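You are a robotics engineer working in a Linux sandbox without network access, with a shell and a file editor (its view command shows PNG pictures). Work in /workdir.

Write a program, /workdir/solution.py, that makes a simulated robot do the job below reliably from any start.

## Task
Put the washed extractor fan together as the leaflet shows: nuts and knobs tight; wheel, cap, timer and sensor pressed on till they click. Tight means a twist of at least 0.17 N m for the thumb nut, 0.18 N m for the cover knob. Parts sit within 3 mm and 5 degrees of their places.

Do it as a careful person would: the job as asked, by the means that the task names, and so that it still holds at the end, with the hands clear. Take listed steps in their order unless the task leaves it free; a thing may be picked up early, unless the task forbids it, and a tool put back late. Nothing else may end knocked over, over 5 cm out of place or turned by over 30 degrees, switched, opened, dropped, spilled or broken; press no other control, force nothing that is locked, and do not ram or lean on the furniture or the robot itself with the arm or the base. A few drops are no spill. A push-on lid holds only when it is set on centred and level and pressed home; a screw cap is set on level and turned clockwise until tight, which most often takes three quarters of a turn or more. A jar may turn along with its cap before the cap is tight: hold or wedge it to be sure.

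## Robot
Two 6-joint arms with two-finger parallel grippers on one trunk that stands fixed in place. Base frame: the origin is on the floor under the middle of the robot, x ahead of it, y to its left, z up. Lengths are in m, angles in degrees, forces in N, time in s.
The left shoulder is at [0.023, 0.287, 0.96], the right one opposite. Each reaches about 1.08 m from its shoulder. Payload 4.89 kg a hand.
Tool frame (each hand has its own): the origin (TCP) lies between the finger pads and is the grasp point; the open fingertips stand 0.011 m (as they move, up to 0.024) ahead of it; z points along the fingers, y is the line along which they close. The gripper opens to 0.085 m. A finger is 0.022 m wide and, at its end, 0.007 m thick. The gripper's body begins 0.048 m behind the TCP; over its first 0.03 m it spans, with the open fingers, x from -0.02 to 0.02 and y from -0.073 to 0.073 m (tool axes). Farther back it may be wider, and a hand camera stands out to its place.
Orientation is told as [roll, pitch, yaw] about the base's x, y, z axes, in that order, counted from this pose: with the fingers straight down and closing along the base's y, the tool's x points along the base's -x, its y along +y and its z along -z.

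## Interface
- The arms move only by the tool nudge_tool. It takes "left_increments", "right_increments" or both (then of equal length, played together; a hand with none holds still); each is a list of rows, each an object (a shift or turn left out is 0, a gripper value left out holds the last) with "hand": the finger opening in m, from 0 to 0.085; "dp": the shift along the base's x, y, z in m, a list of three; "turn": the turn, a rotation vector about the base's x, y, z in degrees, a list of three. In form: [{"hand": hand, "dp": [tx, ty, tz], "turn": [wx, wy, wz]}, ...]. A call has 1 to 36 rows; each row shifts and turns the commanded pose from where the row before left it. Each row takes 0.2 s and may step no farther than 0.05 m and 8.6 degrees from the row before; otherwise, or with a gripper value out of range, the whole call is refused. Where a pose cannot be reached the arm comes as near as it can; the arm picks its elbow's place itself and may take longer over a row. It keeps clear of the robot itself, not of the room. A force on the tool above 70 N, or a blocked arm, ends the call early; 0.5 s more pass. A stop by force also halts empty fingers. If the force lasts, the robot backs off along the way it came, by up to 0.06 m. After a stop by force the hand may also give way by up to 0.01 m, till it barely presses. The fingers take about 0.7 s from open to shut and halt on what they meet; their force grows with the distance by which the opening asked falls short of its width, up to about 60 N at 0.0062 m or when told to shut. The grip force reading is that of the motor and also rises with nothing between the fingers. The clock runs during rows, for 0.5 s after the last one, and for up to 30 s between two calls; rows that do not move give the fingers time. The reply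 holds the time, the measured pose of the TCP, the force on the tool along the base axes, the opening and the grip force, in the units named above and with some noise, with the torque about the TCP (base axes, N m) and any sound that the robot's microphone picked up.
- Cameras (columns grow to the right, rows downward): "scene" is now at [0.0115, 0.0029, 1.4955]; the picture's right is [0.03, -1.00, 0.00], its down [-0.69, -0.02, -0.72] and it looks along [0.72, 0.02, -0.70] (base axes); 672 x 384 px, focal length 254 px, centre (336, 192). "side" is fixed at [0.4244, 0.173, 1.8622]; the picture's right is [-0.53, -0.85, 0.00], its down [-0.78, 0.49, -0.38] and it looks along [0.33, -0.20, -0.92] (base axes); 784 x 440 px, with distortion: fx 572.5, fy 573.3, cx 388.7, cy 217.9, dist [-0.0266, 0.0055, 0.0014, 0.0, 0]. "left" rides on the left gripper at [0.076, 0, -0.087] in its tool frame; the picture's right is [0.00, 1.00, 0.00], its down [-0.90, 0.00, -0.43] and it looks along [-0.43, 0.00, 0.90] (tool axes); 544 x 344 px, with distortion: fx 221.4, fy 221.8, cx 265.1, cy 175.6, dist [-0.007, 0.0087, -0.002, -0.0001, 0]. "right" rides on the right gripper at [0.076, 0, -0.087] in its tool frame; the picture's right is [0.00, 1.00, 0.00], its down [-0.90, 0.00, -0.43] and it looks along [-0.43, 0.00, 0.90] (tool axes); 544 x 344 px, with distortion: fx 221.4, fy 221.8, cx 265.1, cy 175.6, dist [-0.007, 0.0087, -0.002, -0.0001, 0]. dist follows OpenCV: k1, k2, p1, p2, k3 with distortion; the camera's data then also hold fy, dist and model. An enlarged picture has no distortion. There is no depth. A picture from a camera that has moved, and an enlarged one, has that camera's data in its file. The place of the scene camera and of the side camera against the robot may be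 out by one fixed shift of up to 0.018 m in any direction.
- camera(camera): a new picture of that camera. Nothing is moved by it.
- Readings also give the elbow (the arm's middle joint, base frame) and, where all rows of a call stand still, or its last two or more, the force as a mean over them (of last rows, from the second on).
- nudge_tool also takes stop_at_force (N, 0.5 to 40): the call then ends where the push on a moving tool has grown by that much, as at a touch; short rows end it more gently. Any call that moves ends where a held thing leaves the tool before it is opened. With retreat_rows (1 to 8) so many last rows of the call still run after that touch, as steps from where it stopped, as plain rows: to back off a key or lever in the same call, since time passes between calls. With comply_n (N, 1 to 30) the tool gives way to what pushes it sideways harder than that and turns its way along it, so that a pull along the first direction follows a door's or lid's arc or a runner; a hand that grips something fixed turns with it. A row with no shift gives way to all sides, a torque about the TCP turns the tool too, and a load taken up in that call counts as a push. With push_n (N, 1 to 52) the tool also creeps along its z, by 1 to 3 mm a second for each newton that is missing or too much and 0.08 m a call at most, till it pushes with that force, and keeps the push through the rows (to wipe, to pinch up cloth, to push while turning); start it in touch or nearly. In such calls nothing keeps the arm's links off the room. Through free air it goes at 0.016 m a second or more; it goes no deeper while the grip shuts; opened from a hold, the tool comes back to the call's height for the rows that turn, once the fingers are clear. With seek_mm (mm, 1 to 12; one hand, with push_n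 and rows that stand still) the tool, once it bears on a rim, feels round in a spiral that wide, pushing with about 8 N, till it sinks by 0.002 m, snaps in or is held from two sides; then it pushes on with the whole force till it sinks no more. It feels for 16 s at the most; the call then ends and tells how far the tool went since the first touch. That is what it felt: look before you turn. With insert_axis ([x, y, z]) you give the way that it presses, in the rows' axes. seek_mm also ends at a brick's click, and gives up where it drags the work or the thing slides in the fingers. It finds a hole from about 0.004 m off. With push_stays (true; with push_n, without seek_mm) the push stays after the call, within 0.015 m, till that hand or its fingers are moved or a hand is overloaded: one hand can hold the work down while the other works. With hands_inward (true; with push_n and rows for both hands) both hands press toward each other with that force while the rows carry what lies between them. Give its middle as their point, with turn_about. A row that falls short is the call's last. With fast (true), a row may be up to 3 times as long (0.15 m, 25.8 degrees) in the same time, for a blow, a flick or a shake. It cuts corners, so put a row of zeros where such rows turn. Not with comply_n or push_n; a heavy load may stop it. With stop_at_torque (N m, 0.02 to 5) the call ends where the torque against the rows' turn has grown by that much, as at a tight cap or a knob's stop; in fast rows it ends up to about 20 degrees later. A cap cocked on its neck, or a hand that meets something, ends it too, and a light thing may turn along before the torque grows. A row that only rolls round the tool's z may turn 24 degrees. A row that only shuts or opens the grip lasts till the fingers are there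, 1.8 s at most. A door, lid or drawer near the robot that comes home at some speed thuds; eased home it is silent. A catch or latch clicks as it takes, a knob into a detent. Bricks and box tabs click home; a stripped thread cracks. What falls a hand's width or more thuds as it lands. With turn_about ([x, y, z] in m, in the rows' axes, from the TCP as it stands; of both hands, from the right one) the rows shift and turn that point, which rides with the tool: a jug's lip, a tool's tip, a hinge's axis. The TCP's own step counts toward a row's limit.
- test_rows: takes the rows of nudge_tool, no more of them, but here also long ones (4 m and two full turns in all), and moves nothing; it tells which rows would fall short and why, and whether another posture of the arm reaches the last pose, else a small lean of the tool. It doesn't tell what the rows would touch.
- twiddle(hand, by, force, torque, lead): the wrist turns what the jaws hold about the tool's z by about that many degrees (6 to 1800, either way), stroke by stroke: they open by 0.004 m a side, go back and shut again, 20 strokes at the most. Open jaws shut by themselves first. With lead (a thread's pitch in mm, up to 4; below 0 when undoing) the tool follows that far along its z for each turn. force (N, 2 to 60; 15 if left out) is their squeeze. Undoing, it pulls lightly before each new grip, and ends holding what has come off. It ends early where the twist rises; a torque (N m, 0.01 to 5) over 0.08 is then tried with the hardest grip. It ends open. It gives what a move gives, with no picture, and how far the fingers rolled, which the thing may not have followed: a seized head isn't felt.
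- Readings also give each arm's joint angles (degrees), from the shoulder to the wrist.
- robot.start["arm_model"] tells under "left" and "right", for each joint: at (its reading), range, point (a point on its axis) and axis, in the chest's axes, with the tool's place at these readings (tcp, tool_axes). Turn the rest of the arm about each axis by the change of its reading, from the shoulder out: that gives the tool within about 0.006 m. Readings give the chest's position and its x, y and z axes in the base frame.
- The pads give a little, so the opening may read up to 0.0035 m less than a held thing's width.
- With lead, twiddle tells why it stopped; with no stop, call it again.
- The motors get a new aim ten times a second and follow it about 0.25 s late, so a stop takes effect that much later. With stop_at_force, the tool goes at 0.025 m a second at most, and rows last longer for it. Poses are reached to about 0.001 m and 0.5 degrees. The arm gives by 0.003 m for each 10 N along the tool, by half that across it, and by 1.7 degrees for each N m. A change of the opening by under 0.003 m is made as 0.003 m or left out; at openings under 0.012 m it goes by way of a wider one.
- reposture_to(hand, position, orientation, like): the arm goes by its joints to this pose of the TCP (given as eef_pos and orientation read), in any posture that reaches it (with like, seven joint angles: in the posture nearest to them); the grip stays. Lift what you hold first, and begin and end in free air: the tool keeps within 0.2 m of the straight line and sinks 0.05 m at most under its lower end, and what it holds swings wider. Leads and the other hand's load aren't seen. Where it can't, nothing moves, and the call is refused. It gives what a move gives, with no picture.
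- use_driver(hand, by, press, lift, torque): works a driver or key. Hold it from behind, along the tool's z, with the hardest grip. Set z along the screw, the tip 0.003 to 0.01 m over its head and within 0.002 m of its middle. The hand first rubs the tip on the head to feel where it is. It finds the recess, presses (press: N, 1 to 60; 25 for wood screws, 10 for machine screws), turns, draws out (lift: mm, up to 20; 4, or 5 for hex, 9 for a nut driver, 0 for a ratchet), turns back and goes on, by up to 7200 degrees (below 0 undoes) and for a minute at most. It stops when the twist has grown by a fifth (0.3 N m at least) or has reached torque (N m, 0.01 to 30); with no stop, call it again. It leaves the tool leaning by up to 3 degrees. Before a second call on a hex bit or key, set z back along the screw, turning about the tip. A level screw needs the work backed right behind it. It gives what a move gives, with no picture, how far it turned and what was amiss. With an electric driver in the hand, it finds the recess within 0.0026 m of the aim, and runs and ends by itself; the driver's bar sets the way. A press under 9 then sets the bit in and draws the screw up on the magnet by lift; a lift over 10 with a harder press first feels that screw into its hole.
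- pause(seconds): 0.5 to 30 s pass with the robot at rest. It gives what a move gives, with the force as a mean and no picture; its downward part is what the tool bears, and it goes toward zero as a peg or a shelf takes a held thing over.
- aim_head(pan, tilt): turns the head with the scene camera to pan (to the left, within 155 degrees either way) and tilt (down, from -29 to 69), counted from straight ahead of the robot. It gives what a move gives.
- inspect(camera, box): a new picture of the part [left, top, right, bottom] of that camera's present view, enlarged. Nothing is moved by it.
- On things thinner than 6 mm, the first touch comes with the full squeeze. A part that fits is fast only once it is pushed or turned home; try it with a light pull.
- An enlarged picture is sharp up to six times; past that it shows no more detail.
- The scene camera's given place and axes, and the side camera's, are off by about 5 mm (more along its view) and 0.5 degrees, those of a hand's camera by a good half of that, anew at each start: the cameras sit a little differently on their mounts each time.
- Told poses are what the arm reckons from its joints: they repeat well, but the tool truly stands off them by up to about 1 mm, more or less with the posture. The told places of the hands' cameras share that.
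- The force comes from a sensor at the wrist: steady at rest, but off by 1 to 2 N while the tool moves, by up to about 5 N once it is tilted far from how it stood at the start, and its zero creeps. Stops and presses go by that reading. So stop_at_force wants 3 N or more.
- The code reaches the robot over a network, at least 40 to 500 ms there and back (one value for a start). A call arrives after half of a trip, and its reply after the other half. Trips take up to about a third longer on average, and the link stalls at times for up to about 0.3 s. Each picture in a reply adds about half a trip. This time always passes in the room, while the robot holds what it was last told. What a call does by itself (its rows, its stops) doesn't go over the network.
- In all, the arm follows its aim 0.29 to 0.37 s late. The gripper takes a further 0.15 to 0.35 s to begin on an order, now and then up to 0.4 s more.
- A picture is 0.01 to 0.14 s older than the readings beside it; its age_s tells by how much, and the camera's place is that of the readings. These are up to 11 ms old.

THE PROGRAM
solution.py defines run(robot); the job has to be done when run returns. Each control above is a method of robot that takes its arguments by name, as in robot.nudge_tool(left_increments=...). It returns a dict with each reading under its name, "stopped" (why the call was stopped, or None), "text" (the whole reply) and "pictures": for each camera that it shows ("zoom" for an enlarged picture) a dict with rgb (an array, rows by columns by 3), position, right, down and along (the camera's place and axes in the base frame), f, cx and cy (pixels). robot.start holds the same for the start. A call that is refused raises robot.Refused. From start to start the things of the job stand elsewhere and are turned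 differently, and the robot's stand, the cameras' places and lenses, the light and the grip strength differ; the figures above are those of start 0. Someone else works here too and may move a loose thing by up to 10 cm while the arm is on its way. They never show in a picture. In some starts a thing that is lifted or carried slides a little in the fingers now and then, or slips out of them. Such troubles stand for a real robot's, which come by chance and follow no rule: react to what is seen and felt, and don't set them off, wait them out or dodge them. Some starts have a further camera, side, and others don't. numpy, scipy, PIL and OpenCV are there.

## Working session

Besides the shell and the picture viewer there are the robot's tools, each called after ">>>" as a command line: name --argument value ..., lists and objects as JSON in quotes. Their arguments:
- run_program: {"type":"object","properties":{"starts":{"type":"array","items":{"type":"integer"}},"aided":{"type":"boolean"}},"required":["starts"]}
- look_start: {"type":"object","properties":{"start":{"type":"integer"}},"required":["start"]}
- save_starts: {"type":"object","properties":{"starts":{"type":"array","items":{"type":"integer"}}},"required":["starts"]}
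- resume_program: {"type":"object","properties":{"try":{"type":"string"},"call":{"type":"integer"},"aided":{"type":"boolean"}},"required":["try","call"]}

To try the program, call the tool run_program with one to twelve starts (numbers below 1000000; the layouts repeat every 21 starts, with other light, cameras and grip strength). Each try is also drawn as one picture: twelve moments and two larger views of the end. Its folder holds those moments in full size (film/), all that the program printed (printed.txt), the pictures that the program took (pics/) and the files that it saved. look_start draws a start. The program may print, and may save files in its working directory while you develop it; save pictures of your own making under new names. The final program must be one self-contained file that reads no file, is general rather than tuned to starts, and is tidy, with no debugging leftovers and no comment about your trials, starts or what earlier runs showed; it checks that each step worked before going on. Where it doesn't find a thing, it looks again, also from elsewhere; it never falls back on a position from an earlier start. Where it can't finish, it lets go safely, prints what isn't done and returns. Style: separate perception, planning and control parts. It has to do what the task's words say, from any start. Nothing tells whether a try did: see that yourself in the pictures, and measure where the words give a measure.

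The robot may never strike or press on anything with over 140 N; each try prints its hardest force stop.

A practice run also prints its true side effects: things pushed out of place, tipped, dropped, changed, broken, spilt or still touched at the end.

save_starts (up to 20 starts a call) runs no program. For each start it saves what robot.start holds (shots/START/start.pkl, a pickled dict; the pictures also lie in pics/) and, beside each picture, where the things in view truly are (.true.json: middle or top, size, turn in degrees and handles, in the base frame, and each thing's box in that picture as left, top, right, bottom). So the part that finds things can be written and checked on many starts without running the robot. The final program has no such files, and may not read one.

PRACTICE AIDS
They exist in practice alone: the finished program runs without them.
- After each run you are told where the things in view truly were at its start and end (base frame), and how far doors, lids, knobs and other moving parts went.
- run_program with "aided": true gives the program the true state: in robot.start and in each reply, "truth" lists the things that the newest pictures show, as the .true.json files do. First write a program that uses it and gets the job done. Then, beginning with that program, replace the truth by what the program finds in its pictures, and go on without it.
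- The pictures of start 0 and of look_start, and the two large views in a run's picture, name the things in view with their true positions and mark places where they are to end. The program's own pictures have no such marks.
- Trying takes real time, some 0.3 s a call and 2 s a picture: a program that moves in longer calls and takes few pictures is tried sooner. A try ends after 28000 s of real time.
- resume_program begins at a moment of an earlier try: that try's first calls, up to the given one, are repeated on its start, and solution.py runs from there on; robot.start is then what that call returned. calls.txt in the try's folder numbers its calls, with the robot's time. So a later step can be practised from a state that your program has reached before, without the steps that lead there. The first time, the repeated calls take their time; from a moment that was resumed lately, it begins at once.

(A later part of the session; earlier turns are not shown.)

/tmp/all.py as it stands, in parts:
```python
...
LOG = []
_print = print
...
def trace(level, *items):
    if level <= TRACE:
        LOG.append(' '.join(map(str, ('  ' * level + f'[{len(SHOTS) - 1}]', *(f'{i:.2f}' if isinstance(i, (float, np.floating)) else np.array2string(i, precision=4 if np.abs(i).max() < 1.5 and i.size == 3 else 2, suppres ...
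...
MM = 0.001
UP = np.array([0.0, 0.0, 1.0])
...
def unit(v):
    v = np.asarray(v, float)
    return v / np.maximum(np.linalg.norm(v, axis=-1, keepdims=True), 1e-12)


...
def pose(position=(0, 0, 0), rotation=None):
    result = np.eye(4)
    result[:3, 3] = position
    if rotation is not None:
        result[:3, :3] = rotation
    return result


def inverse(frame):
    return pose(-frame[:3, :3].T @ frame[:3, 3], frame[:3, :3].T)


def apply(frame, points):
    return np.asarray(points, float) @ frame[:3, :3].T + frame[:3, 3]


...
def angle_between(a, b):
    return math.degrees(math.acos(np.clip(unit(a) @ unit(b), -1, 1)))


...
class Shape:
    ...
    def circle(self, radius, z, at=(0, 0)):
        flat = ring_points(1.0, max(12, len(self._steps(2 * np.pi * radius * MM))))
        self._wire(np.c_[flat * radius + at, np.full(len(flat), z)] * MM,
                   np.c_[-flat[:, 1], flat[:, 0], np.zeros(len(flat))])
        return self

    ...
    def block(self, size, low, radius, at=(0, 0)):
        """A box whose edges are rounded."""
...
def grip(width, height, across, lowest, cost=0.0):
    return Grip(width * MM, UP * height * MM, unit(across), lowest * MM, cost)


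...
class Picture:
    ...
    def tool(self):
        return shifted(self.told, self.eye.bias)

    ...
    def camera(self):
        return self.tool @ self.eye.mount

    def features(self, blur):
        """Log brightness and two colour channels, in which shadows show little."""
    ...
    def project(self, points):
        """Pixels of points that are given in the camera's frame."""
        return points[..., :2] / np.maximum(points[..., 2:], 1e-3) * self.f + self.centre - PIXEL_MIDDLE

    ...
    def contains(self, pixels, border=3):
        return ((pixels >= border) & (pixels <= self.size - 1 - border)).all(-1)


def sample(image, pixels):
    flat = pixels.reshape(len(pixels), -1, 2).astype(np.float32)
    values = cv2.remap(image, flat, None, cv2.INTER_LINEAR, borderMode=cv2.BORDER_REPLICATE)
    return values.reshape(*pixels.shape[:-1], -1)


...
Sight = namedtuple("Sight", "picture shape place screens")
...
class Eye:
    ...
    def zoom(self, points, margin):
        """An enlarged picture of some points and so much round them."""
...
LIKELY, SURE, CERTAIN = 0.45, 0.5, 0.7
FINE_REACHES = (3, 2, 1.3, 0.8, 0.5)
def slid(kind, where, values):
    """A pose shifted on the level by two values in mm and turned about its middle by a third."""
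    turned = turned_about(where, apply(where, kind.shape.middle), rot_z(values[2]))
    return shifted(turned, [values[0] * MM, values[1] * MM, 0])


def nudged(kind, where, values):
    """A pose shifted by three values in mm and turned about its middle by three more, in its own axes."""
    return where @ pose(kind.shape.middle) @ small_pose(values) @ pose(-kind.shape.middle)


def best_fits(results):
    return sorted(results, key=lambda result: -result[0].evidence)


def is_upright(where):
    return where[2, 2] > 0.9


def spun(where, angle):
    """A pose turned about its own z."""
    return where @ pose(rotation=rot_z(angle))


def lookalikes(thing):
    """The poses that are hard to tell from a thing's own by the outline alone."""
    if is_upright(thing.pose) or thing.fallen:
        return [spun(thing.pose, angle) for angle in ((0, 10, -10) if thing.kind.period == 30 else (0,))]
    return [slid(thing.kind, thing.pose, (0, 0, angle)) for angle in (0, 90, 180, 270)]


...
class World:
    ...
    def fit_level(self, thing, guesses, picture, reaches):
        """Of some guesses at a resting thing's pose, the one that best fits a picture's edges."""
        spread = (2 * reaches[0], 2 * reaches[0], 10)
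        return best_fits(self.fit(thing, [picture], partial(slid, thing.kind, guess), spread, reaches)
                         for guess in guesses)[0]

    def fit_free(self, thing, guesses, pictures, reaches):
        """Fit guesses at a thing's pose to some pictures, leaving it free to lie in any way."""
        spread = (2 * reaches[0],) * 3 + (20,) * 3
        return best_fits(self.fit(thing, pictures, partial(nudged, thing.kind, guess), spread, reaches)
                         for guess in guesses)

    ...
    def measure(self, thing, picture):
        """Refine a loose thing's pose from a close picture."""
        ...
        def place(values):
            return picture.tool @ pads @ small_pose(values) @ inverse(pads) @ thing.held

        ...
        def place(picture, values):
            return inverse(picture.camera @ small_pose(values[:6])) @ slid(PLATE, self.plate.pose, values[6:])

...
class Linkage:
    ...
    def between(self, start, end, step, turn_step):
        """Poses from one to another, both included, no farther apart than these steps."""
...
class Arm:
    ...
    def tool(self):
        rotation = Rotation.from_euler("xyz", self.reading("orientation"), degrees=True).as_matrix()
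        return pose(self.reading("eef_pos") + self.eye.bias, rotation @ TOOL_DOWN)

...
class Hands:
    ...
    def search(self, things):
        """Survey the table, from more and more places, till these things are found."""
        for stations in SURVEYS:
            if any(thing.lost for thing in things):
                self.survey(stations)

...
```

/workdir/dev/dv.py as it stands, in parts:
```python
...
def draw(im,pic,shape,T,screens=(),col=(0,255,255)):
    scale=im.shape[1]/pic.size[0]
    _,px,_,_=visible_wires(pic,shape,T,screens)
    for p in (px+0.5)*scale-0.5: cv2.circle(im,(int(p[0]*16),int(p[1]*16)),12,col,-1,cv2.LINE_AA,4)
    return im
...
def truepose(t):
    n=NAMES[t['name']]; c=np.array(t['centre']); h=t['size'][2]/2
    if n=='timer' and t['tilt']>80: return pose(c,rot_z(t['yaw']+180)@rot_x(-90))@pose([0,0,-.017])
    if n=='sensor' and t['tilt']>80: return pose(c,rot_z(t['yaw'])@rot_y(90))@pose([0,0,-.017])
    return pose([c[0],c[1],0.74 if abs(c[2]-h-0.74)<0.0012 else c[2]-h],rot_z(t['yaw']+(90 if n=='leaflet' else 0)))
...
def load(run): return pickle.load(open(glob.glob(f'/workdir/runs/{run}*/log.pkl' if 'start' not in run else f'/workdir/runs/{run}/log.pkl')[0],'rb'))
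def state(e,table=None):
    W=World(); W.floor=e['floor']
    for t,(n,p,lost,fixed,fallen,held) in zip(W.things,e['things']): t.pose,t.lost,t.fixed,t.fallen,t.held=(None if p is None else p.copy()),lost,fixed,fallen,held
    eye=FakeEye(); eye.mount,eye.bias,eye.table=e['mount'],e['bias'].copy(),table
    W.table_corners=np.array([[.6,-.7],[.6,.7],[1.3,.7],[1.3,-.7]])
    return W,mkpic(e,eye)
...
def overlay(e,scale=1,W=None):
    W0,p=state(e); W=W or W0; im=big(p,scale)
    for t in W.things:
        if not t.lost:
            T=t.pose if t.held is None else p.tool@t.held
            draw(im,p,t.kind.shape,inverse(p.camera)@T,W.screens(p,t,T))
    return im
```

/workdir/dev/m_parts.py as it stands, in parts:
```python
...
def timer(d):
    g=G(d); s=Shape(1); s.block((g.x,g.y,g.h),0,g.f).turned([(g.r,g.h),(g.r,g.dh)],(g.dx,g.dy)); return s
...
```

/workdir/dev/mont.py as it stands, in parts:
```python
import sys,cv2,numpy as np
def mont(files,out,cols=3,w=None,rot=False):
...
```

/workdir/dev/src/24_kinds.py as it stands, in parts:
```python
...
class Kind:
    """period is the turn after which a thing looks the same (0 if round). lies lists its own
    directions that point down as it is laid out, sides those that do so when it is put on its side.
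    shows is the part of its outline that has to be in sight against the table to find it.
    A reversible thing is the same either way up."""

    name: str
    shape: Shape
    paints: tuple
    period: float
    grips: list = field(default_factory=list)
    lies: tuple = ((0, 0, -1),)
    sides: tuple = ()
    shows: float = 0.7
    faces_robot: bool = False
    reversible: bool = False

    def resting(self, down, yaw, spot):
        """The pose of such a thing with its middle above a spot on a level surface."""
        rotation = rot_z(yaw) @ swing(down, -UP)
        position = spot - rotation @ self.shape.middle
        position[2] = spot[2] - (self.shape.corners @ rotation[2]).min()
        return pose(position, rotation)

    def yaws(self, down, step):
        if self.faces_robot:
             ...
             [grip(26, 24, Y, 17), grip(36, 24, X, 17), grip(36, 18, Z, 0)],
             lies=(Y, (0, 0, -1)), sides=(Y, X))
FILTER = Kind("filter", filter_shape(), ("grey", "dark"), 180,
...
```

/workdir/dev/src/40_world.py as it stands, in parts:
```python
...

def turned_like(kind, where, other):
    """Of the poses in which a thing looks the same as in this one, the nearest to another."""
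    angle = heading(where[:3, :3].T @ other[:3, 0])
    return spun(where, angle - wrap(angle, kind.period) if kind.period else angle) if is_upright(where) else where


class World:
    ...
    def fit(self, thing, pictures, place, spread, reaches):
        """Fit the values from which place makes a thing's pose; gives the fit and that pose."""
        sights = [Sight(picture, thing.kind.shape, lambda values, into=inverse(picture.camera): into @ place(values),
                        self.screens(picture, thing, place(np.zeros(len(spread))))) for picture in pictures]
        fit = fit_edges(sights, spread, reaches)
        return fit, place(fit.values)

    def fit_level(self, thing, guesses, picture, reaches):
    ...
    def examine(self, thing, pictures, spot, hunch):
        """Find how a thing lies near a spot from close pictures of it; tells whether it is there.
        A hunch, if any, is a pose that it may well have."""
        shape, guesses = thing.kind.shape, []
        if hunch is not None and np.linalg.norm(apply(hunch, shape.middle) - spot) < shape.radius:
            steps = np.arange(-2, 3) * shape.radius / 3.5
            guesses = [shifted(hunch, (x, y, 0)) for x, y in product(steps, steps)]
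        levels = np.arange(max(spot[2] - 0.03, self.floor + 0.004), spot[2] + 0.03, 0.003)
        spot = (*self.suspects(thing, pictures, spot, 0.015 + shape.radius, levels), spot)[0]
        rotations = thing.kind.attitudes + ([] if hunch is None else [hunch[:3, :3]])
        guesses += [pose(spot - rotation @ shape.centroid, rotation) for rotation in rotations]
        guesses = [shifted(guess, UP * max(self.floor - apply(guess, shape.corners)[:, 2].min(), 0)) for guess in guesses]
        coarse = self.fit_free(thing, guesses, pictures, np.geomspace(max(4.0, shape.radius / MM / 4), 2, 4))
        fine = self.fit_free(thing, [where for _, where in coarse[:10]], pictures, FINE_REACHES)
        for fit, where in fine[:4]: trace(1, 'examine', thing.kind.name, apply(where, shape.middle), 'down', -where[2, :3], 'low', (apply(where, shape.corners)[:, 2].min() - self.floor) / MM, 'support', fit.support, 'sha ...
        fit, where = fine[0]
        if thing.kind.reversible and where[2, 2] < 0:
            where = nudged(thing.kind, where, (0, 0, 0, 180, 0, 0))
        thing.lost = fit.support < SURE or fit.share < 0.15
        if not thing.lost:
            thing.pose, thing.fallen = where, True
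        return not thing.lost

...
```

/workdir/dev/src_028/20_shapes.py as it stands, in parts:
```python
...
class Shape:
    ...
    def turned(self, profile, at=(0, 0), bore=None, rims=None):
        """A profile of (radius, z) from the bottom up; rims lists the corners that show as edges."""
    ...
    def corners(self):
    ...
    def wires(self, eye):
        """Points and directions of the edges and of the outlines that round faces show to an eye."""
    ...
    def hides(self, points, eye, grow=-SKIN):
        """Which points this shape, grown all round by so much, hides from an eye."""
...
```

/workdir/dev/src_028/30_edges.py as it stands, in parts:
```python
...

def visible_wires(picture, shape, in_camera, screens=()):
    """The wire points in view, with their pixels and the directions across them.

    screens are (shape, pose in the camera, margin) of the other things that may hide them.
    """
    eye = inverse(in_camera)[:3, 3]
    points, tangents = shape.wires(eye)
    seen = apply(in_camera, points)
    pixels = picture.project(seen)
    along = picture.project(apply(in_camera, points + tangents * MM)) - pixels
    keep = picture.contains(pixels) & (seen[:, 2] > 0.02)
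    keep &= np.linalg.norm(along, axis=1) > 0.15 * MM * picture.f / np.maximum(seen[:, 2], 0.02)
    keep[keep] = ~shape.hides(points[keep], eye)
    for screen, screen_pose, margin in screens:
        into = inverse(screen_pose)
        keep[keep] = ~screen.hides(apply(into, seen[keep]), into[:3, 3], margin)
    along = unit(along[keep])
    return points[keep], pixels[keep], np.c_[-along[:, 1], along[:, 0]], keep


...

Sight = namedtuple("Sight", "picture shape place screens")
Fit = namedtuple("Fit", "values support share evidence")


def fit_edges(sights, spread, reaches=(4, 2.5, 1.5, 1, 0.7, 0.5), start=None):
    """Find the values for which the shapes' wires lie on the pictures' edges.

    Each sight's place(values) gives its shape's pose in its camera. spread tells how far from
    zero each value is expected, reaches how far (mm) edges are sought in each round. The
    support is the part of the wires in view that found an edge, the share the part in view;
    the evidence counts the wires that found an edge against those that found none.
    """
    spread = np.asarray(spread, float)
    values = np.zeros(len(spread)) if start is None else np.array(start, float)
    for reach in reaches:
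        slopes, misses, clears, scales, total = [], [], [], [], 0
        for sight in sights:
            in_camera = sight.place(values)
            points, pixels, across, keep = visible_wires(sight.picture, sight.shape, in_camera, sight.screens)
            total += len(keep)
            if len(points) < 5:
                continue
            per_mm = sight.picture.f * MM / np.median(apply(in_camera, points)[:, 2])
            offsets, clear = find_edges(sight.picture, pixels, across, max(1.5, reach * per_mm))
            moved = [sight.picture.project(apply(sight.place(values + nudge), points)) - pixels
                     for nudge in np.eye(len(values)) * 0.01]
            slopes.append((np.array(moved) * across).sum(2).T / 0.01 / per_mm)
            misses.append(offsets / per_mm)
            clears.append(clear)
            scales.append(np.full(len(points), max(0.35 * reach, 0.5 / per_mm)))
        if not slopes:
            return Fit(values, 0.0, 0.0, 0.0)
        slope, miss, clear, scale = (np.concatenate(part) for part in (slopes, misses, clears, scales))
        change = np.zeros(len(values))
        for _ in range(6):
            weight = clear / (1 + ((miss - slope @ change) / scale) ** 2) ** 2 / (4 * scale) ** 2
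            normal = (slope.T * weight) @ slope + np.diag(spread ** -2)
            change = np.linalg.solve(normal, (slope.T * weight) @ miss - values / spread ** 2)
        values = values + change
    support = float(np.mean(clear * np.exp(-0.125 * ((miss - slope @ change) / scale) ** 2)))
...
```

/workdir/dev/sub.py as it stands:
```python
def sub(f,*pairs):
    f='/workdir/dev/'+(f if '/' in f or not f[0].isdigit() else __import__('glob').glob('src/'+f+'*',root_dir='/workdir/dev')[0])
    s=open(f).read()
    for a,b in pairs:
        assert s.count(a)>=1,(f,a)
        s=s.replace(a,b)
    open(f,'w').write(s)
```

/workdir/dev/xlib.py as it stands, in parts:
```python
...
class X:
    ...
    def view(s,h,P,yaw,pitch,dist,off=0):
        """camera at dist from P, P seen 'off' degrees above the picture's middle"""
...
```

View /tmp/a.png

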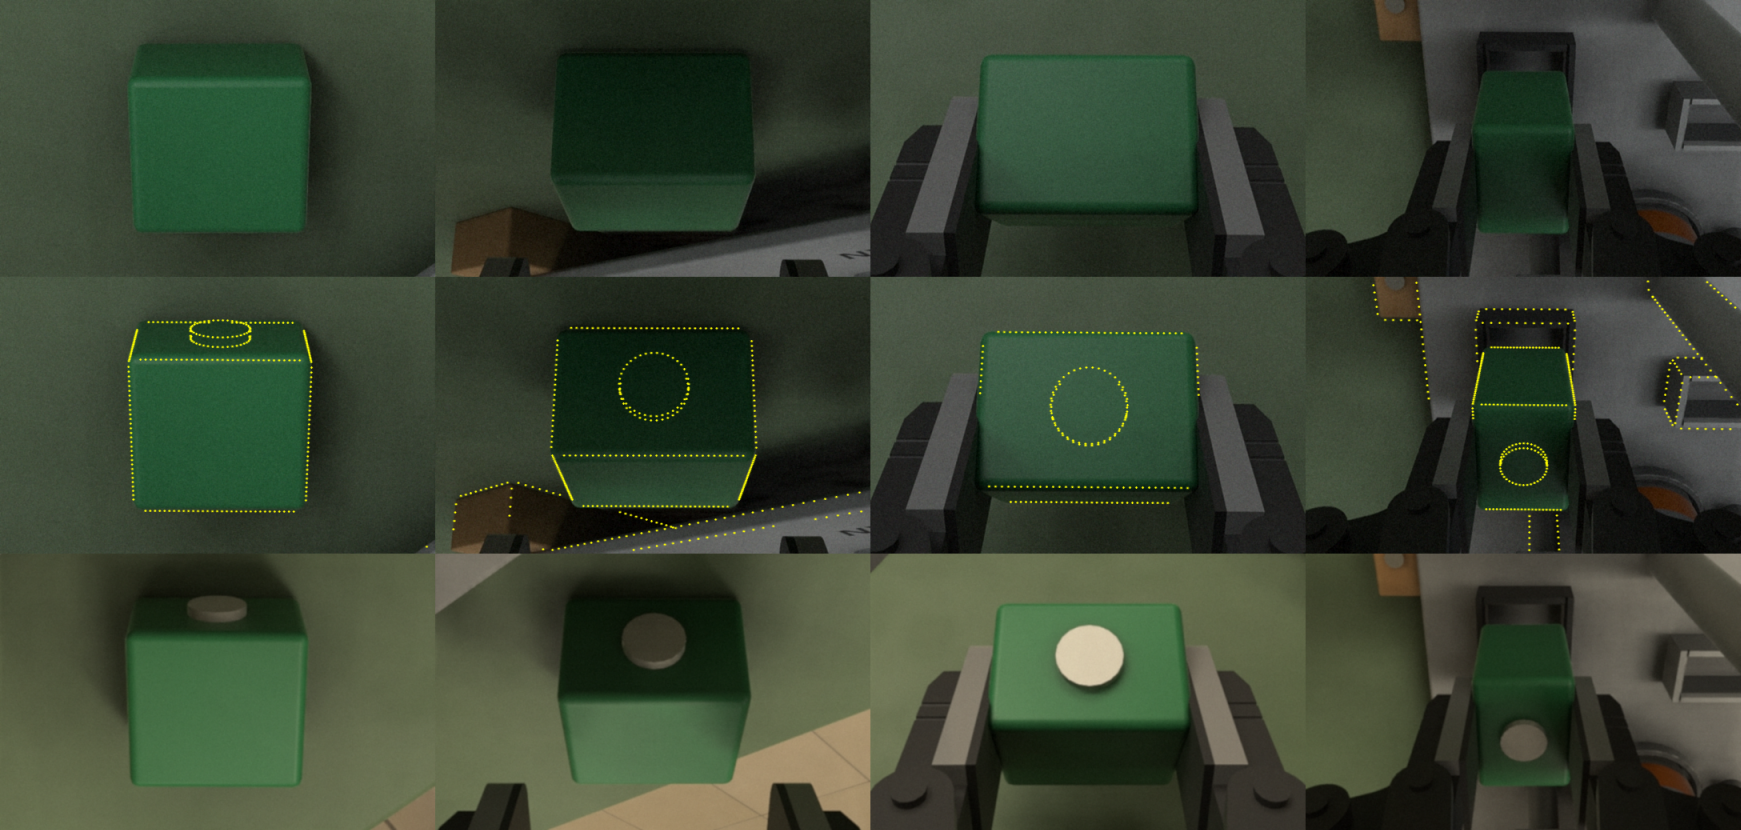

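```bash
cd /workdir/dev; cp -r src src_031; sed -n '/^class Shape/,$p' src/20_shapes.py | sed -n '/def hides/,/^$/p;/def wires/,/^$/p'; python - <<'EOF'
from sub import sub
sub('30',('''def visible_wires(picture, shape, in_camera, screens=()):
    """The wire points in view, with their pixels and the directions across them.

    screens are (shape, pose in the camera, margin) of the other things that may hide them.
    """
    eye = inverse(in_camera)[:3, 3]
    points, tangents = shape.wires(eye)
    seen = apply(in_camera, points)
    pixels = picture.project(seen)
    along = picture.project(apply(in_camera, points + tangents * MM)) - pixels
    keep = picture.contains(pixels) & (seen[:, 2] > 0.02)
    keep &= np.linalg.norm(along, axis=1) > 0.15 * MM * picture.f / np.maximum(seen[:, 2], 0.02)
    keep[keep] = ~shape.hides(points[keep], eye)
    for screen, screen_pose, margin in screens:
        into = inverse(screen_pose)
        keep[keep] = ~screen.hides(apply(into, seen[keep]), into[:3, 3], margin)
    along = unit(along[keep])
    return points[keep], pixels[keep], np.c_[-along[:, 1], along[:, 0]], keep
''','''Sight = namedtuple("Sight", "picture shape place screens")
Sight.__doc__ = """A shape in a picture. place(values) gives its pose in the camera;
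screens are (shape, pose in the camera, margin) of the other things that may hide it."""


def in_view(sight, in_camera, points):
    """Which of some points of a shape its picture shows."""
    seen = apply(in_camera, points)
    keep = sight.picture.contains(sight.picture.project(seen)) & (seen[:, 2] > 0.02)
    keep[keep] = ~sight.shape.hides(points[keep], inverse(in_camera)[:3, 3])
    for screen, screen_pose, margin in sight.screens:
        into = inverse(screen_pose)
        keep[keep] = ~screen.hides(apply(into, seen[keep]), into[:3, 3], margin)
    return keep


def visible_wires(sight, in_camera):
    """The wire points in view, with their pixels and the directions across them, and the count of all."""
    picture = sight.picture
    points, tangents = sight.shape.wires(inverse(in_camera)[:3, 3])
    seen = apply(in_camera, points)
    pixels = picture.project(seen)
    along = picture.project(apply(in_camera, points + tangents * MM)) - pixels
    keep = np.linalg.norm(along, axis=1) > 0.15 * MM * picture.f / np.maximum(seen[:, 2], 0.02)
    keep[keep] = in_view(sight, in_camera, points[keep])
    along = unit(along[keep])
    return points[keep], pixels[keep], np.c_[-along[:, 1], along[:, 0]], len(keep)


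def lacks_mark(sight, in_camera, radius):
    """Whether a picture shows plain paint where a disc on top of a shape would be in plain view."""
    points = np.outer((0, 2, -2), (radius, 0, 0)) + UP * sight.shape.corners[:, 2].max()
    seen = apply(in_camera, points)
    facing = -unit(seen[0]) @ in_camera[:3, 2]
    if facing * radius * sight.picture.f / seen[0, 2] < 2.5 or facing < 0.2 or not in_view(sight, in_camera, points)[0]:
        return False
    mark, *beside = sample(sight.picture.features(1.5), sight.picture.project(seen)[None])[0]
    return np.linalg.norm(beside - mark, axis=1).min() < 0.25
'''),
('''Sight = namedtuple("Sight", "picture shape place screens")
Fit =''','Fit ='),
('''    Each sight's place(values) gives its shape's pose in its camera. spread tells how far from
    zero each value is expected, reaches how far (mm) edges are sought in each round. The
    support is the part of the wires in view that found an edge, the share the part in view;
    the evidence counts the wires that found an edge against those that found none.
''','''    spread tells how far from zero each value is expected, reaches how far (mm) edges are sought
    in each round. The support is the part of the wires in view that found an edge, the share the
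    part in view; the evidence counts the wires that found an edge against those that found none.
'''),
('''def fit_edges(sights, spread, reaches=(4, 2.5, 1.5, 1, 0.7, 0.5), start=None):''','''def fit_edges(sights, spread, reaches):'''),
('''np.zeros(len(spread)) if start is None else np.array(start, float)''','np.zeros(len(spread))'),
('''            points, pixels, across, keep = visible_wires(sight.picture, sight.shape, in_camera, sight.screens)
            total += len(keep)
''','''            points, pixels, across, count = visible_wires(sight, in_camera)
            total += count
'''))
sub('24',('''    A reversible thing is the same either way up."""''','''    A reversible thing is the same either way up; mark is the radius of a pale disc on its top."""'''),
('''    reversible: bool = False
''','''    reversible: bool = False
    mark: float = None
'''),
('''lies=(Y, (0, 0, -1)), sides=(Y, X))''','''lies=(Y, (0, 0, -1)), sides=(Y, X), mark=6 * MM)'''))
sub('40',('''        fit = fit_edges(sights, spread, reaches)
        return fit, place(fit.values)
''','''        fit, mark = fit_edges(sights, spread, reaches), thing.kind.mark
        if mark and any(lacks_mark(sight, sight.place(fit.values), mark) for sight in sights):
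            fit = fit._replace(support=0.0, evidence=-np.inf)
        return fit, place(fit.values)
'''),
('''        guesses += [pose(spot - rotation @ shape.centroid, rotation) for rotation in rotations]
''','''        guesses += [pose(spot - UP * depth - rotation @ shape.centroid, rotation)
                    for rotation in rotations for depth in ((0, 0.007) if abs(rotation[2, 2]) > 0.9 else (0.003,))]
'''),
('''        fine = self.fit_free(thing, [where for _, where in coarse[:10]], pictures, FINE_REACHES)
''','''        fine = self.fit_free(thing, [where for _, where in coarse[:10]], pictures, FINE_REACHES)
        for _ in range(2):
            fine = best_fits(fine[:1] + self.fit_free(thing, mix_ups(thing.kind, fine[0][1]), pictures, FINE_REACHES[1:]))
'''),
('''def turned_like(''','''def mix_ups(kind, where):
    """The poses that a fit may have missed for this one: slid along its axis, the other way up, or turned."""
    return ([nudged(kind, where, (0, 0, along, flip, 0, 0)) for along in (-6, -3, 0, 3, 6) for flip in (0, 180)]
            + [spun(where, angle) for angle in (10, -10) if kind.period == 30])


def turned_like('''))
EOF
grep -n "fit_edges(\|visible_wires" src/*.py *.py | grep -v "^e[0-9]\|^m_" ; sed -i 's/_,px,_,_=visible_wires(pic,shape,T,screens)/_,px,_,_=visible_wires(Sight(pic,shape,None,screens),T)/' dv.py
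BAD=120,186,208,212,222,226,230,256,260,286,49,59,137,205,229,231,239,253,261,279,281
(OMP_NUM_THREADS=1 python -u t_exam.py 0/2 $BAD > /tmp/x0 2>&1 &  OMP_NUM_THREADS=1 python -u t_exam.py 1/2 $BAD > /tmp/x1 2>&1; wait); cat /tmp/x0 /tmp/x1 | cut -c1-200
```

```text
    def wires(self, eye):
        """Points and directions of the edges and of the outlines that round faces show to an eye."""
        points, tangents = [self.points], [self.tangents]
        for at, r0, z0, r1, z1 in self.cones:
            away = eye[:2] - at
            grazing = (r0 + (r1 - r0) / (z1 - z0) * (eye[2] - z0)) / max(np.linalg.norm(away), 1e-9)
            if abs(grazing) > 0.95 or z1 - z0 < 1.5 * MM:
                continue
            for side in (1, -1):
                angle = math.atan2(away[1], away[0]) + side * math.acos(grazing)
                out = np.array([math.cos(angle), math.sin(angle)])
                a, b = np.r_[at + r0 * out, z0], np.r_[at + r1 * out, z1]
                points.append(a + self._steps(z1 - z0) * (b - a))
                tangents.append(np.tile(unit(b - a), (len(points[-1]), 1)))
        for axis, along, a, b, radius in self.fillets:
            on_a, on_b = (eye - axis[0]) @ a, (eye - axis[0]) @ b
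            if on_a > 0 or on_b > 0:
                out = a + b if min(on_a, on_b) > 0 else abs(on_b) * a + abs(on_a) * b
                points.append(axis + radius * unit(out))
                tangents.append(np.tile(along, (len(axis), 1)))
        return np.vstack(points), np.vstack(tangents)

    def hides(self, points, eye, grow=-SKIN):
        """Which points this shape, grown all round by so much, hides from an eye."""
        rays = eye - points
        hidden = np.zeros(len(points), bool)
        for outer, inner in self.solids:
            enter, leave = ray_span(outer + [0, 0, 0, grow], points, rays)
            enter, leave = np.maximum(enter, 0), np.minimum(leave, 1)
            hit = enter < leave
            if inner is not None and hit.any():
                hole_enter, hole_leave = ray_span(inner - [0, 0, 0, grow], points, rays)
                hit &= (hole_enter > enter) | (hole_leave < leave)
            hidden |= hit
        return hidden
src/30_edges.py:90:def visible_wires(sight, in_camera):
src/30_edges.py:139:def fit_edges(sights, spread, reaches):
src/30_edges.py:152:            points, pixels, across, count = visible_wires(sight, in_camera)
src/40_world.py:105:        fit, mark = fit_edges(sights, spread, reaches), thing.kind.mark
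src/40_world.py:263:        fit = fit_edges(sights, (1, 1), (2, 1.3, 0.8, 0.5))
src/40_world.py:276:        fit = fit_edges(sights, (4, 4, 4, 0.6, 0.6, 0.6, 6, 6, 2), reaches)
dv.py:11:    _,px,_,_=visible_wires(pic,shape,T,screens)
meas.py:6:    _,px,_,_=visible_wires(pic,shape,T,screens)
meas.py:18:            pts,px,ac,keep=visible_wires(pic,sh,T,screens(v) if screens else ())
120 ok 030_start0 sensor ([0.676, -0.286, 0.749], 90) r [ 0.6767 -0.2857 0.7494] down [ 0.9997 -0.0179 -0.0141] low 0.20 support 0.88 share 0.64 evidence 459.61
186 ok 030_start10 knob ([0.729, 0.149, 0.75], 180) b [0.7285 0.1492 0.7511] down [-0.0359 0.0057 0.9993] low 0.70 support 0.73 share 0.64 evidence 211.76
208 ok 030_start12 thumb nut ([0.763, 0.006, 0.77], 0) t [0.7632 0.006 0.7701] down [-0.0106 0.0104 -0.9999] low 23.49 support 0.81 share 0.55 evidence 158.96
212 ok 030_start12 thumb nut ([0.684, -0.102, 0.77], 0) t [ 0.6839 -0.1024 0.7701] down [-0.0151 0.0327 -0.9994] low 23.31 support 0.84 share 0.55 evidence 170.24
222 ok 030_start5 thumb nut ([0.762, -0.071, 0.77], 0) t [ 0.7615 -0.0707 0.7698] down [ 0.0187 0.0114 -0.9998] low 23.18 support 0.82 share 0.55 evidence 163.78
226 ok 030_start5 cap ([0.882, -0.056, 0.77], 0) p [ 0.8821 -0.0561 0.77 ] down [ 0.012 -0.009 -0.9999] low 23.91 support 0.78 share 0.70 evidence 102.12
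230 ok 030_start5 sensor ([0.994, -0.213, 0.749], 90) r [ 0.9955 -0.2128 0.7497] down [ 0.9998 0.0017 -0.0178] low 0.41 support 0.81 share 0.63 evidence 377.91
256 phantom 030_start9 thumb nut None t [1.0091 0.0145 0.7466] down [-0.0329 -0.0108 0.9994] low -0.32 support 0.85 share 0.77 evidence 245.49
260 ok 030_start9 wheel ([0.805, 0.004, 0.793], 2) l [0.8036 0.0046 0.7921] down [ 0.0252 -0.0119 -0.9996] low 34.84 support 0.80 share 0.80 evidence 476.06
286 ok 031_start25 timer ([0.712, -0.161, 0.757], 180) r [ 0.7116 -0.1616 0.7562] down [0.0046 0.0038 1. ] low -1.82 support 0.80 share 0.75 evidence 279.97
{'ok': 9, 'phantom': 1} 42
49 ok 028_start25 sensor ([0.801, -0.14, 0.749], 90) r [ 0.8009 -0.1398 0.7497] down [0.9999 0.0104 0.0022] low 0.63 support 0.90 share 0.54 evidence 397.01
59 ok 028_start4 sensor ([0.804, 0.007, 0.787], 90) r [0.8042 0.0059 0.7877] down [ 1. 0.0069 -0.0062] low 38.63 support 0.91 share 0.59 evidence 443.02
137 ok 030_start1 sensor ([0.755, 0.255, 0.749], 90) r [0.7549 0.2551 0.7494] down [ 1. 0.0012 -0.0011] low 0.37 support 0.93 share 0.57 evidence 447.11
205 ok 030_start12 thumb nut ([0.766, 0.026, 0.77], 0) t [0.766 0.0263 0.7703] down [ 0.0391 0.0252 -0.9989] low 23.49 support 0.74 share 0.55 evidence 131.75
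229 ok 030_start5 sensor ([0.996, -0.279, 0.749], 90) r [ 0.9978 -0.279 0.7497] down [0.9999 0.0001 0.0137] low 0.49 support 0.82 share 0.58 evidence 355.99
231 ok 030_start5 sensor ([0.888, -0.284, 0.749], 90) r [ 0.8888 -0.2843 0.7485] down [ 0.9999 0.0077 -0.0095] low -0.60 support 0.81 share 0.63 evidence 377.36
239 ok 030_start6 wheel ([0.766, 0.017, 0.83], 0) l [0.7658 0.0165 0.8296] down [-0.0049 0.0064 -1. ] low 73.24 support 0.80 share 0.80 evidence 471.14
253 missed 030_start8 knob ([0.677, 0.201, 0.75], 0) b [0.6731 0.2018 0.7664] down [ 0.0212 -0.2537 -0.9671] low 14.47 support 0.47 share 0.57 evidence 39.13
261 ok 030_start9 sensor ([0.678, -0.16, 0.749], 90) r [ 0.6771 -0.1598 0.7492] down [0.9999 0.007 0.0142] low -0.04 support 0.87 share 0.62 evidence 426.68
279 ok 031_start15 thumb nut ([0.718, -0.149, 0.746], 180) t [ 0.7182 -0.1493 0.7471] down [ 0.0287 -0.0154 0.9995] low 0.19 support 0.87 share 0.76 evidence 255.87
281 ok 031_start15 thumb nut ([0.718, -0.149, 0.746], 180) t [ 0.7183 -0.1493 0.7468] down [ 0.0012 -0.0026 1. ] low 0.28 support 0.90 share 0.76 evidence 268.96
{'ok': 10, 'missed': 1} 44
```

```bash
cd /workdir/dev; python - <<'EOF'
from sub import sub
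sub('22',('''.block((36, 26, 34), 0, 2).turned([(6.1, 34), (6.1, 36)])''','''.block((36, 26, 34), 0, 2).circle(6.1, 36)'''))
sub('24',('''grip(36, 24, X, 17), grip(36, 18, Z, 0)]''','''grip(36, 24, X, 17), grip(35, 17, Z, 0)]'''))
sub('40',('((0, 0.007) if abs','((0, 0.007, 0.014) if abs'))
EOF
cat > t_timer.py <<'EOF'
from dv import *
import dv,re; dv.TRACE=1
part=int(sys.argv[1]); n=0
for f in sorted(glob.glob('/workdir/runs/0[23]*/trace.txt'))[part::2]:
    run=f.split('/')[3]; T=open(f).read(); L=None; out=[]
    for m in re.finditer(r'\[(\d+)\] (measure|held) timer',T):
        L=L or load(run); i=int(m[1]); W,p=state(L[i]); th=W.things[4]
        tr=[t for t in L[i]['truth'] or [] if 'timer' in t['name']]
        if not tr: continue
        dv.LOG.clear()
        try:
            (W.measure if m[2]=='measure' else W.measure_held)(th,p); P=th.pose if th.held is None else p.tool@th.held
            err=abs(angle_between(P[:3,2],UP)-tr[0]['tilt'])
            if m[2]=='measure' and not th.fallen and tr[0]['tilt']==90: err=angle_between(P[:3,2],truepose(tr[0])[:3,2])
            res='' if err<5 else f'!!{err:.0f}'
        except Setback: res='!!fail'
        out.append(m[2][0]+re.search(r'support (\S+)',dv.LOG[0])[1][1:]+res)
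    if out and '!!' in ''.join(out): dv._print(run,' '.join(out))
    n+=len(out)
dv._print(n)
EOF
(OMP_NUM_THREADS=1 python -u t_timer.py 0 > /tmp/x0 2>&1 &  OMP_NUM_THREADS=1 python -u t_timer.py 1 > /tmp/x1 2>&1; wait); cat /tmp/x0 /tmp/x1 | cut -c1-200
```

```text
021_start0 m.93 m.82 h.82 m.96 m.94 h.84 h.84 h.83 m.88 m.87 h.88 h.85 h.86 m.90 m.88 h.82 h.84 h.85 m.89 m.00!!fail m.87 m.86 h.88 h.88 h.85 m.87 m.85 m.88 m.86 h.86 h.86 h.85 m.79 m.79 h.86 h.89 h.8
028_start24 m.90 m.84!!90 h.92 m.94 m.92 h.89
031_start25 m.95 m.89 h.00!!fail m.00!!fail m.00!!fail h.00!!fail
288
027_start1 m.91 m.05!!fail m.93 m.84 h.97 m.94 m.83 h.78 m.92 m.87 h.84
028_start3 m.95 m.85!!90 m.87 m.86!!90 m.87 h.00!!fail m.92 m.78 h.95 m.94 m.83 h.74 m.91 m.91 h.90
030_start2 m.92 m.12!!fail m.94 m.84 h.86 m.90 m.83 h.82
300
```

```bash
cd /workdir/dev; cat > e2.py <<'EOF'
from dv import *
import dv,re; dv.TRACE=1
rows=[]
for run,k in (('028_start24',(0,1)),('028_start3',(0,1,3,4))):
    T=open(f'/workdir/runs/{run}/trace.txt').read(); L=load(run); ms=list(re.finditer(r'\[(\d+)\] (measure|held) timer.*',T))
    for j in k:
        i=int(ms[j][1]); W,p=state(L[i]); th=W.things[4]; dv._print(run,ms[j][0][:110])
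        dv._print('   ',[(round(f.support,2),round(f.evidence),round(f.share,2)) for g in lookalikes(th) for f,_ in [W.fit_level(th,[g],p,FINE_REACHES)]])
        W.measure(th,p); rows.append(overlay(L[i],W=W))
cv2.imwrite('/tmp/a.png',np.vstack([np.hstack(rows[:3]),np.hstack(rows[3:])]))
EOF
python e2.py
```

```text
028_start24 [68] measure timer support 0.92 share 0.92 moved [0.25 0.16] turn -0.57
    [(0.9, 118, 1.0), (0.57, 39, 0.99), (0.89, 99, 0.84), (0.58, 43, 0.99)]
028_start24 [69] measure timer support 0.77 share 0.51 moved [-0.61 -1.58] turn 0.16
    [(0.77, 52, 0.6), (0.84, 70, 0.67), (0.77, 52, 0.6), (0.72, 53, 0.69)]
028_start3 [68] measure timer support 0.95 share 0.71 moved [0.94 1.78] turn -179.85Traceback (most recent call last):
  File "/workdir/dev/e2.py", line 8, in <module>
    dv._print('   ',[(round(f.support,2),round(f.evidence),round(f.share,2)) for g in lookalikes(th) for f,_ in [W.fit_level(th,[g],p,FINE_REACHES)]])
                                         ~~~~~^^^^^^^^^^^^
OverflowError: cannot convert float infinity to integer
```

View /tmp/a.png

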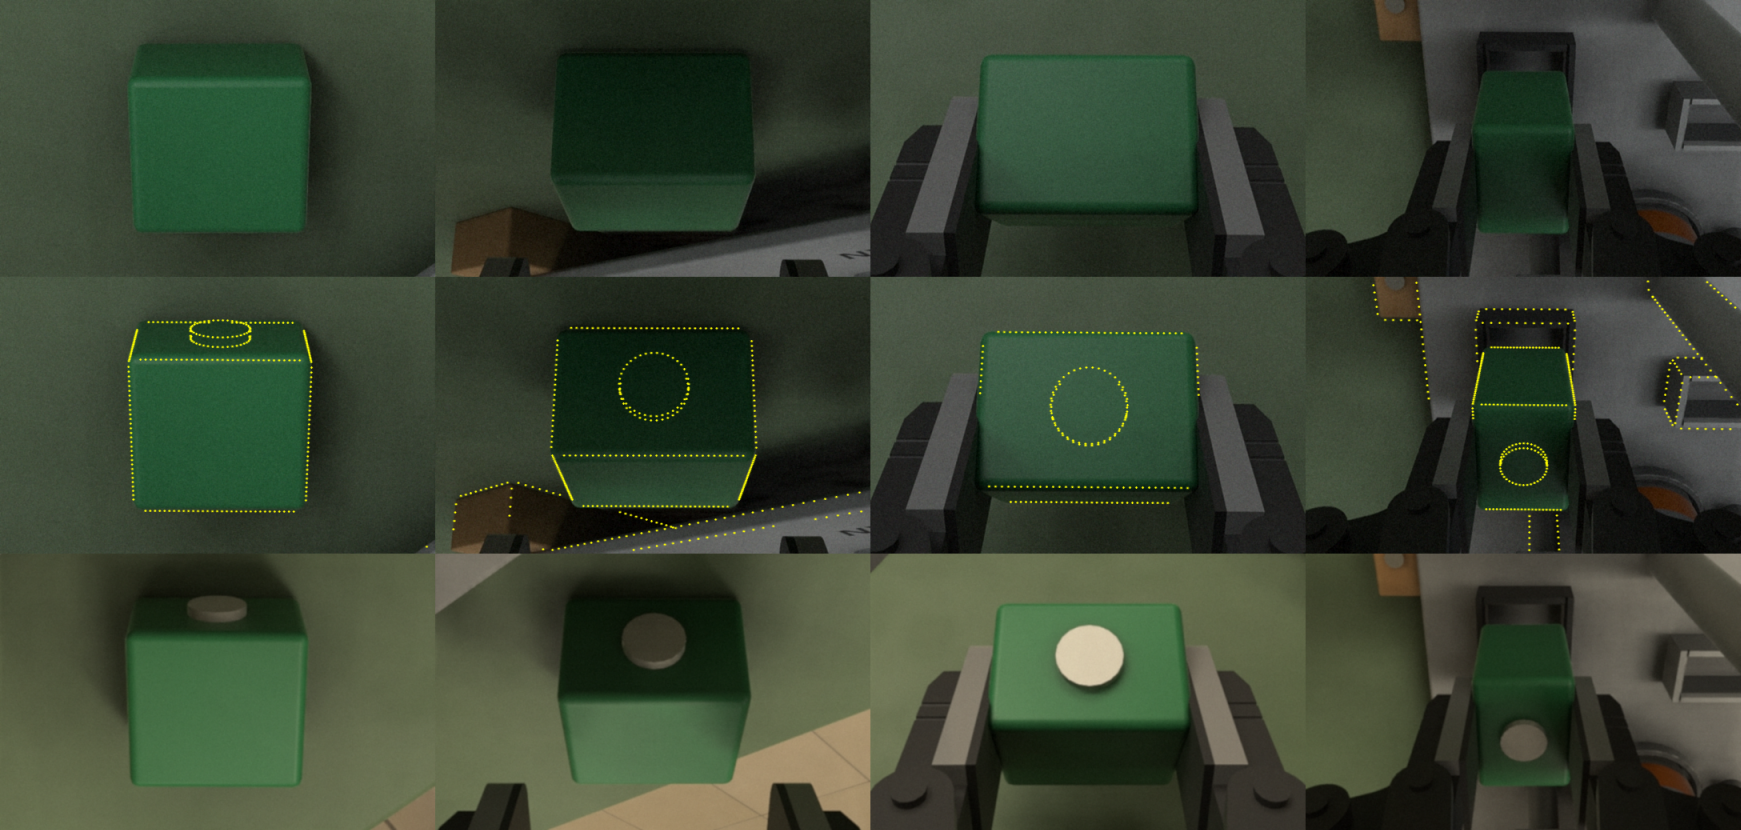

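```bash
cd /workdir/dev; sed -i 's/round(f.evidence)/round(f.evidence,0)/' e2.py; python e2.py && python - <<'EOF'
import cv2; a=cv2.imread('/tmp/a.png'); cv2.imwrite('/tmp/a.png',cv2.resize(a,None,fx=.75,fy=.75,interpolation=cv2.INTER_AREA))
EOF
```

```text
028_start24 [68] measure timer support 0.92 share 0.92 moved [0.25 0.16] turn -0.57
    [(0.9, 118.0, 1.0), (0.57, 39.0, 0.99), (0.89, 99.0, 0.84), (0.58, 43.0, 0.99)]
028_start24 [69] measure timer support 0.77 share 0.51 moved [-0.61 -1.58] turn 0.16
    [(0.77, 52.0, 0.6), (0.84, 70.0, 0.67), (0.77, 52.0, 0.6), (0.72, 53.0, 0.69)]
028_start3 [68] measure timer support 0.95 share 0.71 moved [0.94 1.78] turn -179.85
    [(0.0, -inf, 1.0), (0.59, 45.0, 0.99), (0.95, 111.0, 0.84), (0.58, 43.0, 0.99)]
028_start3 [69] measure timer support 0.69 share 0.56 moved [-1.12 -0.42] turn 89.99
    [(0.72, 44.0, 0.57), (0.85, 74.0, 0.69), (0.72, 44.0, 0.57), (0.69, 45.0, 0.65)]
028_start3 [71] measure timer support 0.80 share 0.48 moved [-1.52 -0.64] turn -179.95
    [(0.77, 50.0, 0.58), (0.86, 72.0, 0.67), (0.76, 50.0, 0.58), (0.71, 45.0, 0.61)]
028_start3 [72] measure timer support 0.73 share 0.94 moved [0.7  0.22] turn 0.37
    [(0.0, -inf, 1.0), (0.72, 70.0, 0.94), (0.87, 93.0, 0.84), (0.66, 59.0, 0.95)]
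```

View /tmp/a.png

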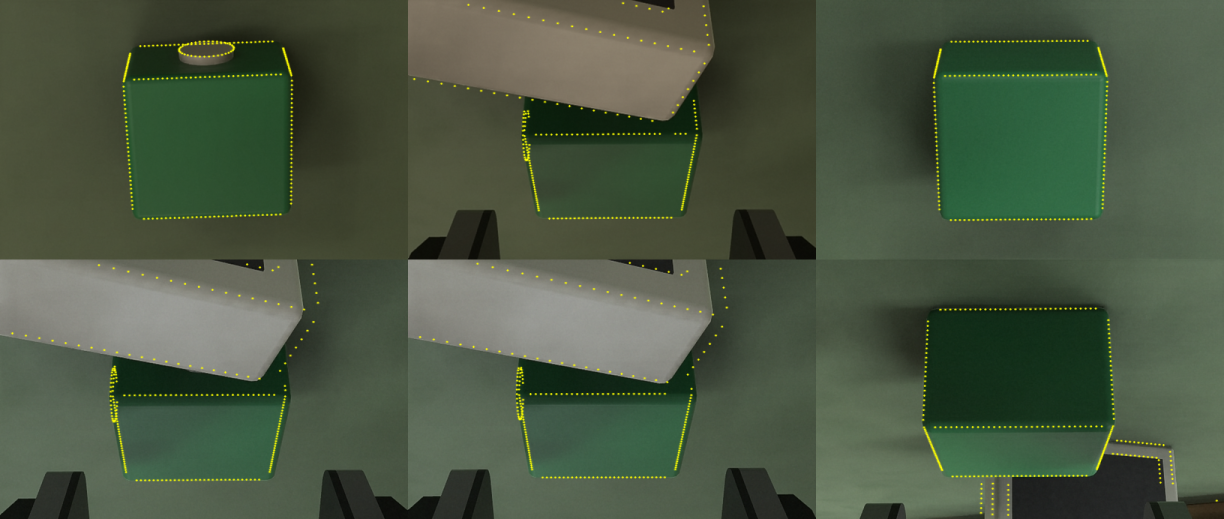

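```bash
cd /workdir/dev; python - <<'EOF'
from sub import sub
sub('40',('''def lookalikes(thing):
    """The poses that are hard to tell from a thing's own by the outline alone."""
    if is_upright(thing.pose) or thing.fallen:
        return [spun(thing.pose, angle) for angle in ((0, 10, -10) if thing.kind.period == 30 else (0,))]
    return [slid(thing.kind, thing.pose, (0, 0, angle)) for angle in (0, 90, 180, 270)]


def mix_ups(kind, where):
    """The poses that a fit may have missed for this one: slid along its axis, the other way up, or turned."""
    return ([nudged(kind, where, (0, 0, along, flip, 0, 0)) for along in (-6, -3, 0, 3, 6) for flip in (0, 180)]
            + [spun(where, angle) for angle in (10, -10) if kind.period == 30])
''','''def spins(kind, where):
    """A pose, and for a thing with many flats also those with the flats in between."""
    return [spun(where, angle) for angle in ((0, 10, -10) if kind.period == 30 else (0,))]


def mix_ups(kind, where):
    """The poses that a fit may have missed for this one: spun, slid along its axis, or the other way up."""
    slides = [nudged(kind, where, (0, 0, along, flip, 0, 0)) for along in (-6, -3, 0, 3, 6) for flip in (0, 180)]
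    return slides + spins(kind, where)[1:]
'''),
('''    def measure(self, thing, picture):
        """Refine a loose thing's pose from a close picture."""
        fit, where = self.fit_level(thing, lookalikes(thing), picture, FINE_REACHES)
''','''    def measure(self, thing, picture, best_view=False):
        """Refine a loose thing's pose from a close picture. Which way a lying thing points is
        settled anew in the best view of it, and in one that belies the pose."""
        fit, where = self.fit_level(thing, spins(thing.kind, thing.pose), picture, FINE_REACHES)
        if not (is_upright(thing.pose) or thing.fallen) and (best_view or fit.support < SURE):
            turns = [slid(thing.kind, thing.pose, (0, 0, angle)) for angle in range(0, 360, 90)]
            fit, where = self.fit_level(thing, turns, picture, FINE_REACHES)
'''),
('for guess in lookalikes(thing) for height','for guess in spins(thing.kind, thing.pose) for height'))
sub('65',('''        self.world.measure(thing, arm.eye.zoom(thing.corners, 0.008))
''','''        self.world.measure(thing, arm.eye.zoom(thing.corners, 0.008), best_view=True)
'''))
sub('60',('''            if "left the tool" in (self.reply["stopped"] or ""):
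''','''            if self.loaded and "left the tool" in (self.reply["stopped"] or ""):
'''),('''        self.heard_click = False
''','''        self.loaded = self.heard_click = False
'''))
EOF
grep -n "\.held = \|\.held, \|thing.held$" src/[6-9]*.py; grep -n lookalikes src/*.py
```

```text
src/70_skills.py:55:    thing.held = pose(closed_on[:3, 3] * (1, 0, 1)) @ inverse(grasp) @ thing.pose
src/70_skills.py:73:    thing.pose, thing.held = where, None
src/70_skills.py:96:    hands.world.measure_held(thing, arm.eye.zoom(apply(arm.tool @ thing.held, thing.kind.shape.corners), 0.008))
src/80_job.py:61:        thing.pose, thing.held = arm.tool @ thing.held, None
```

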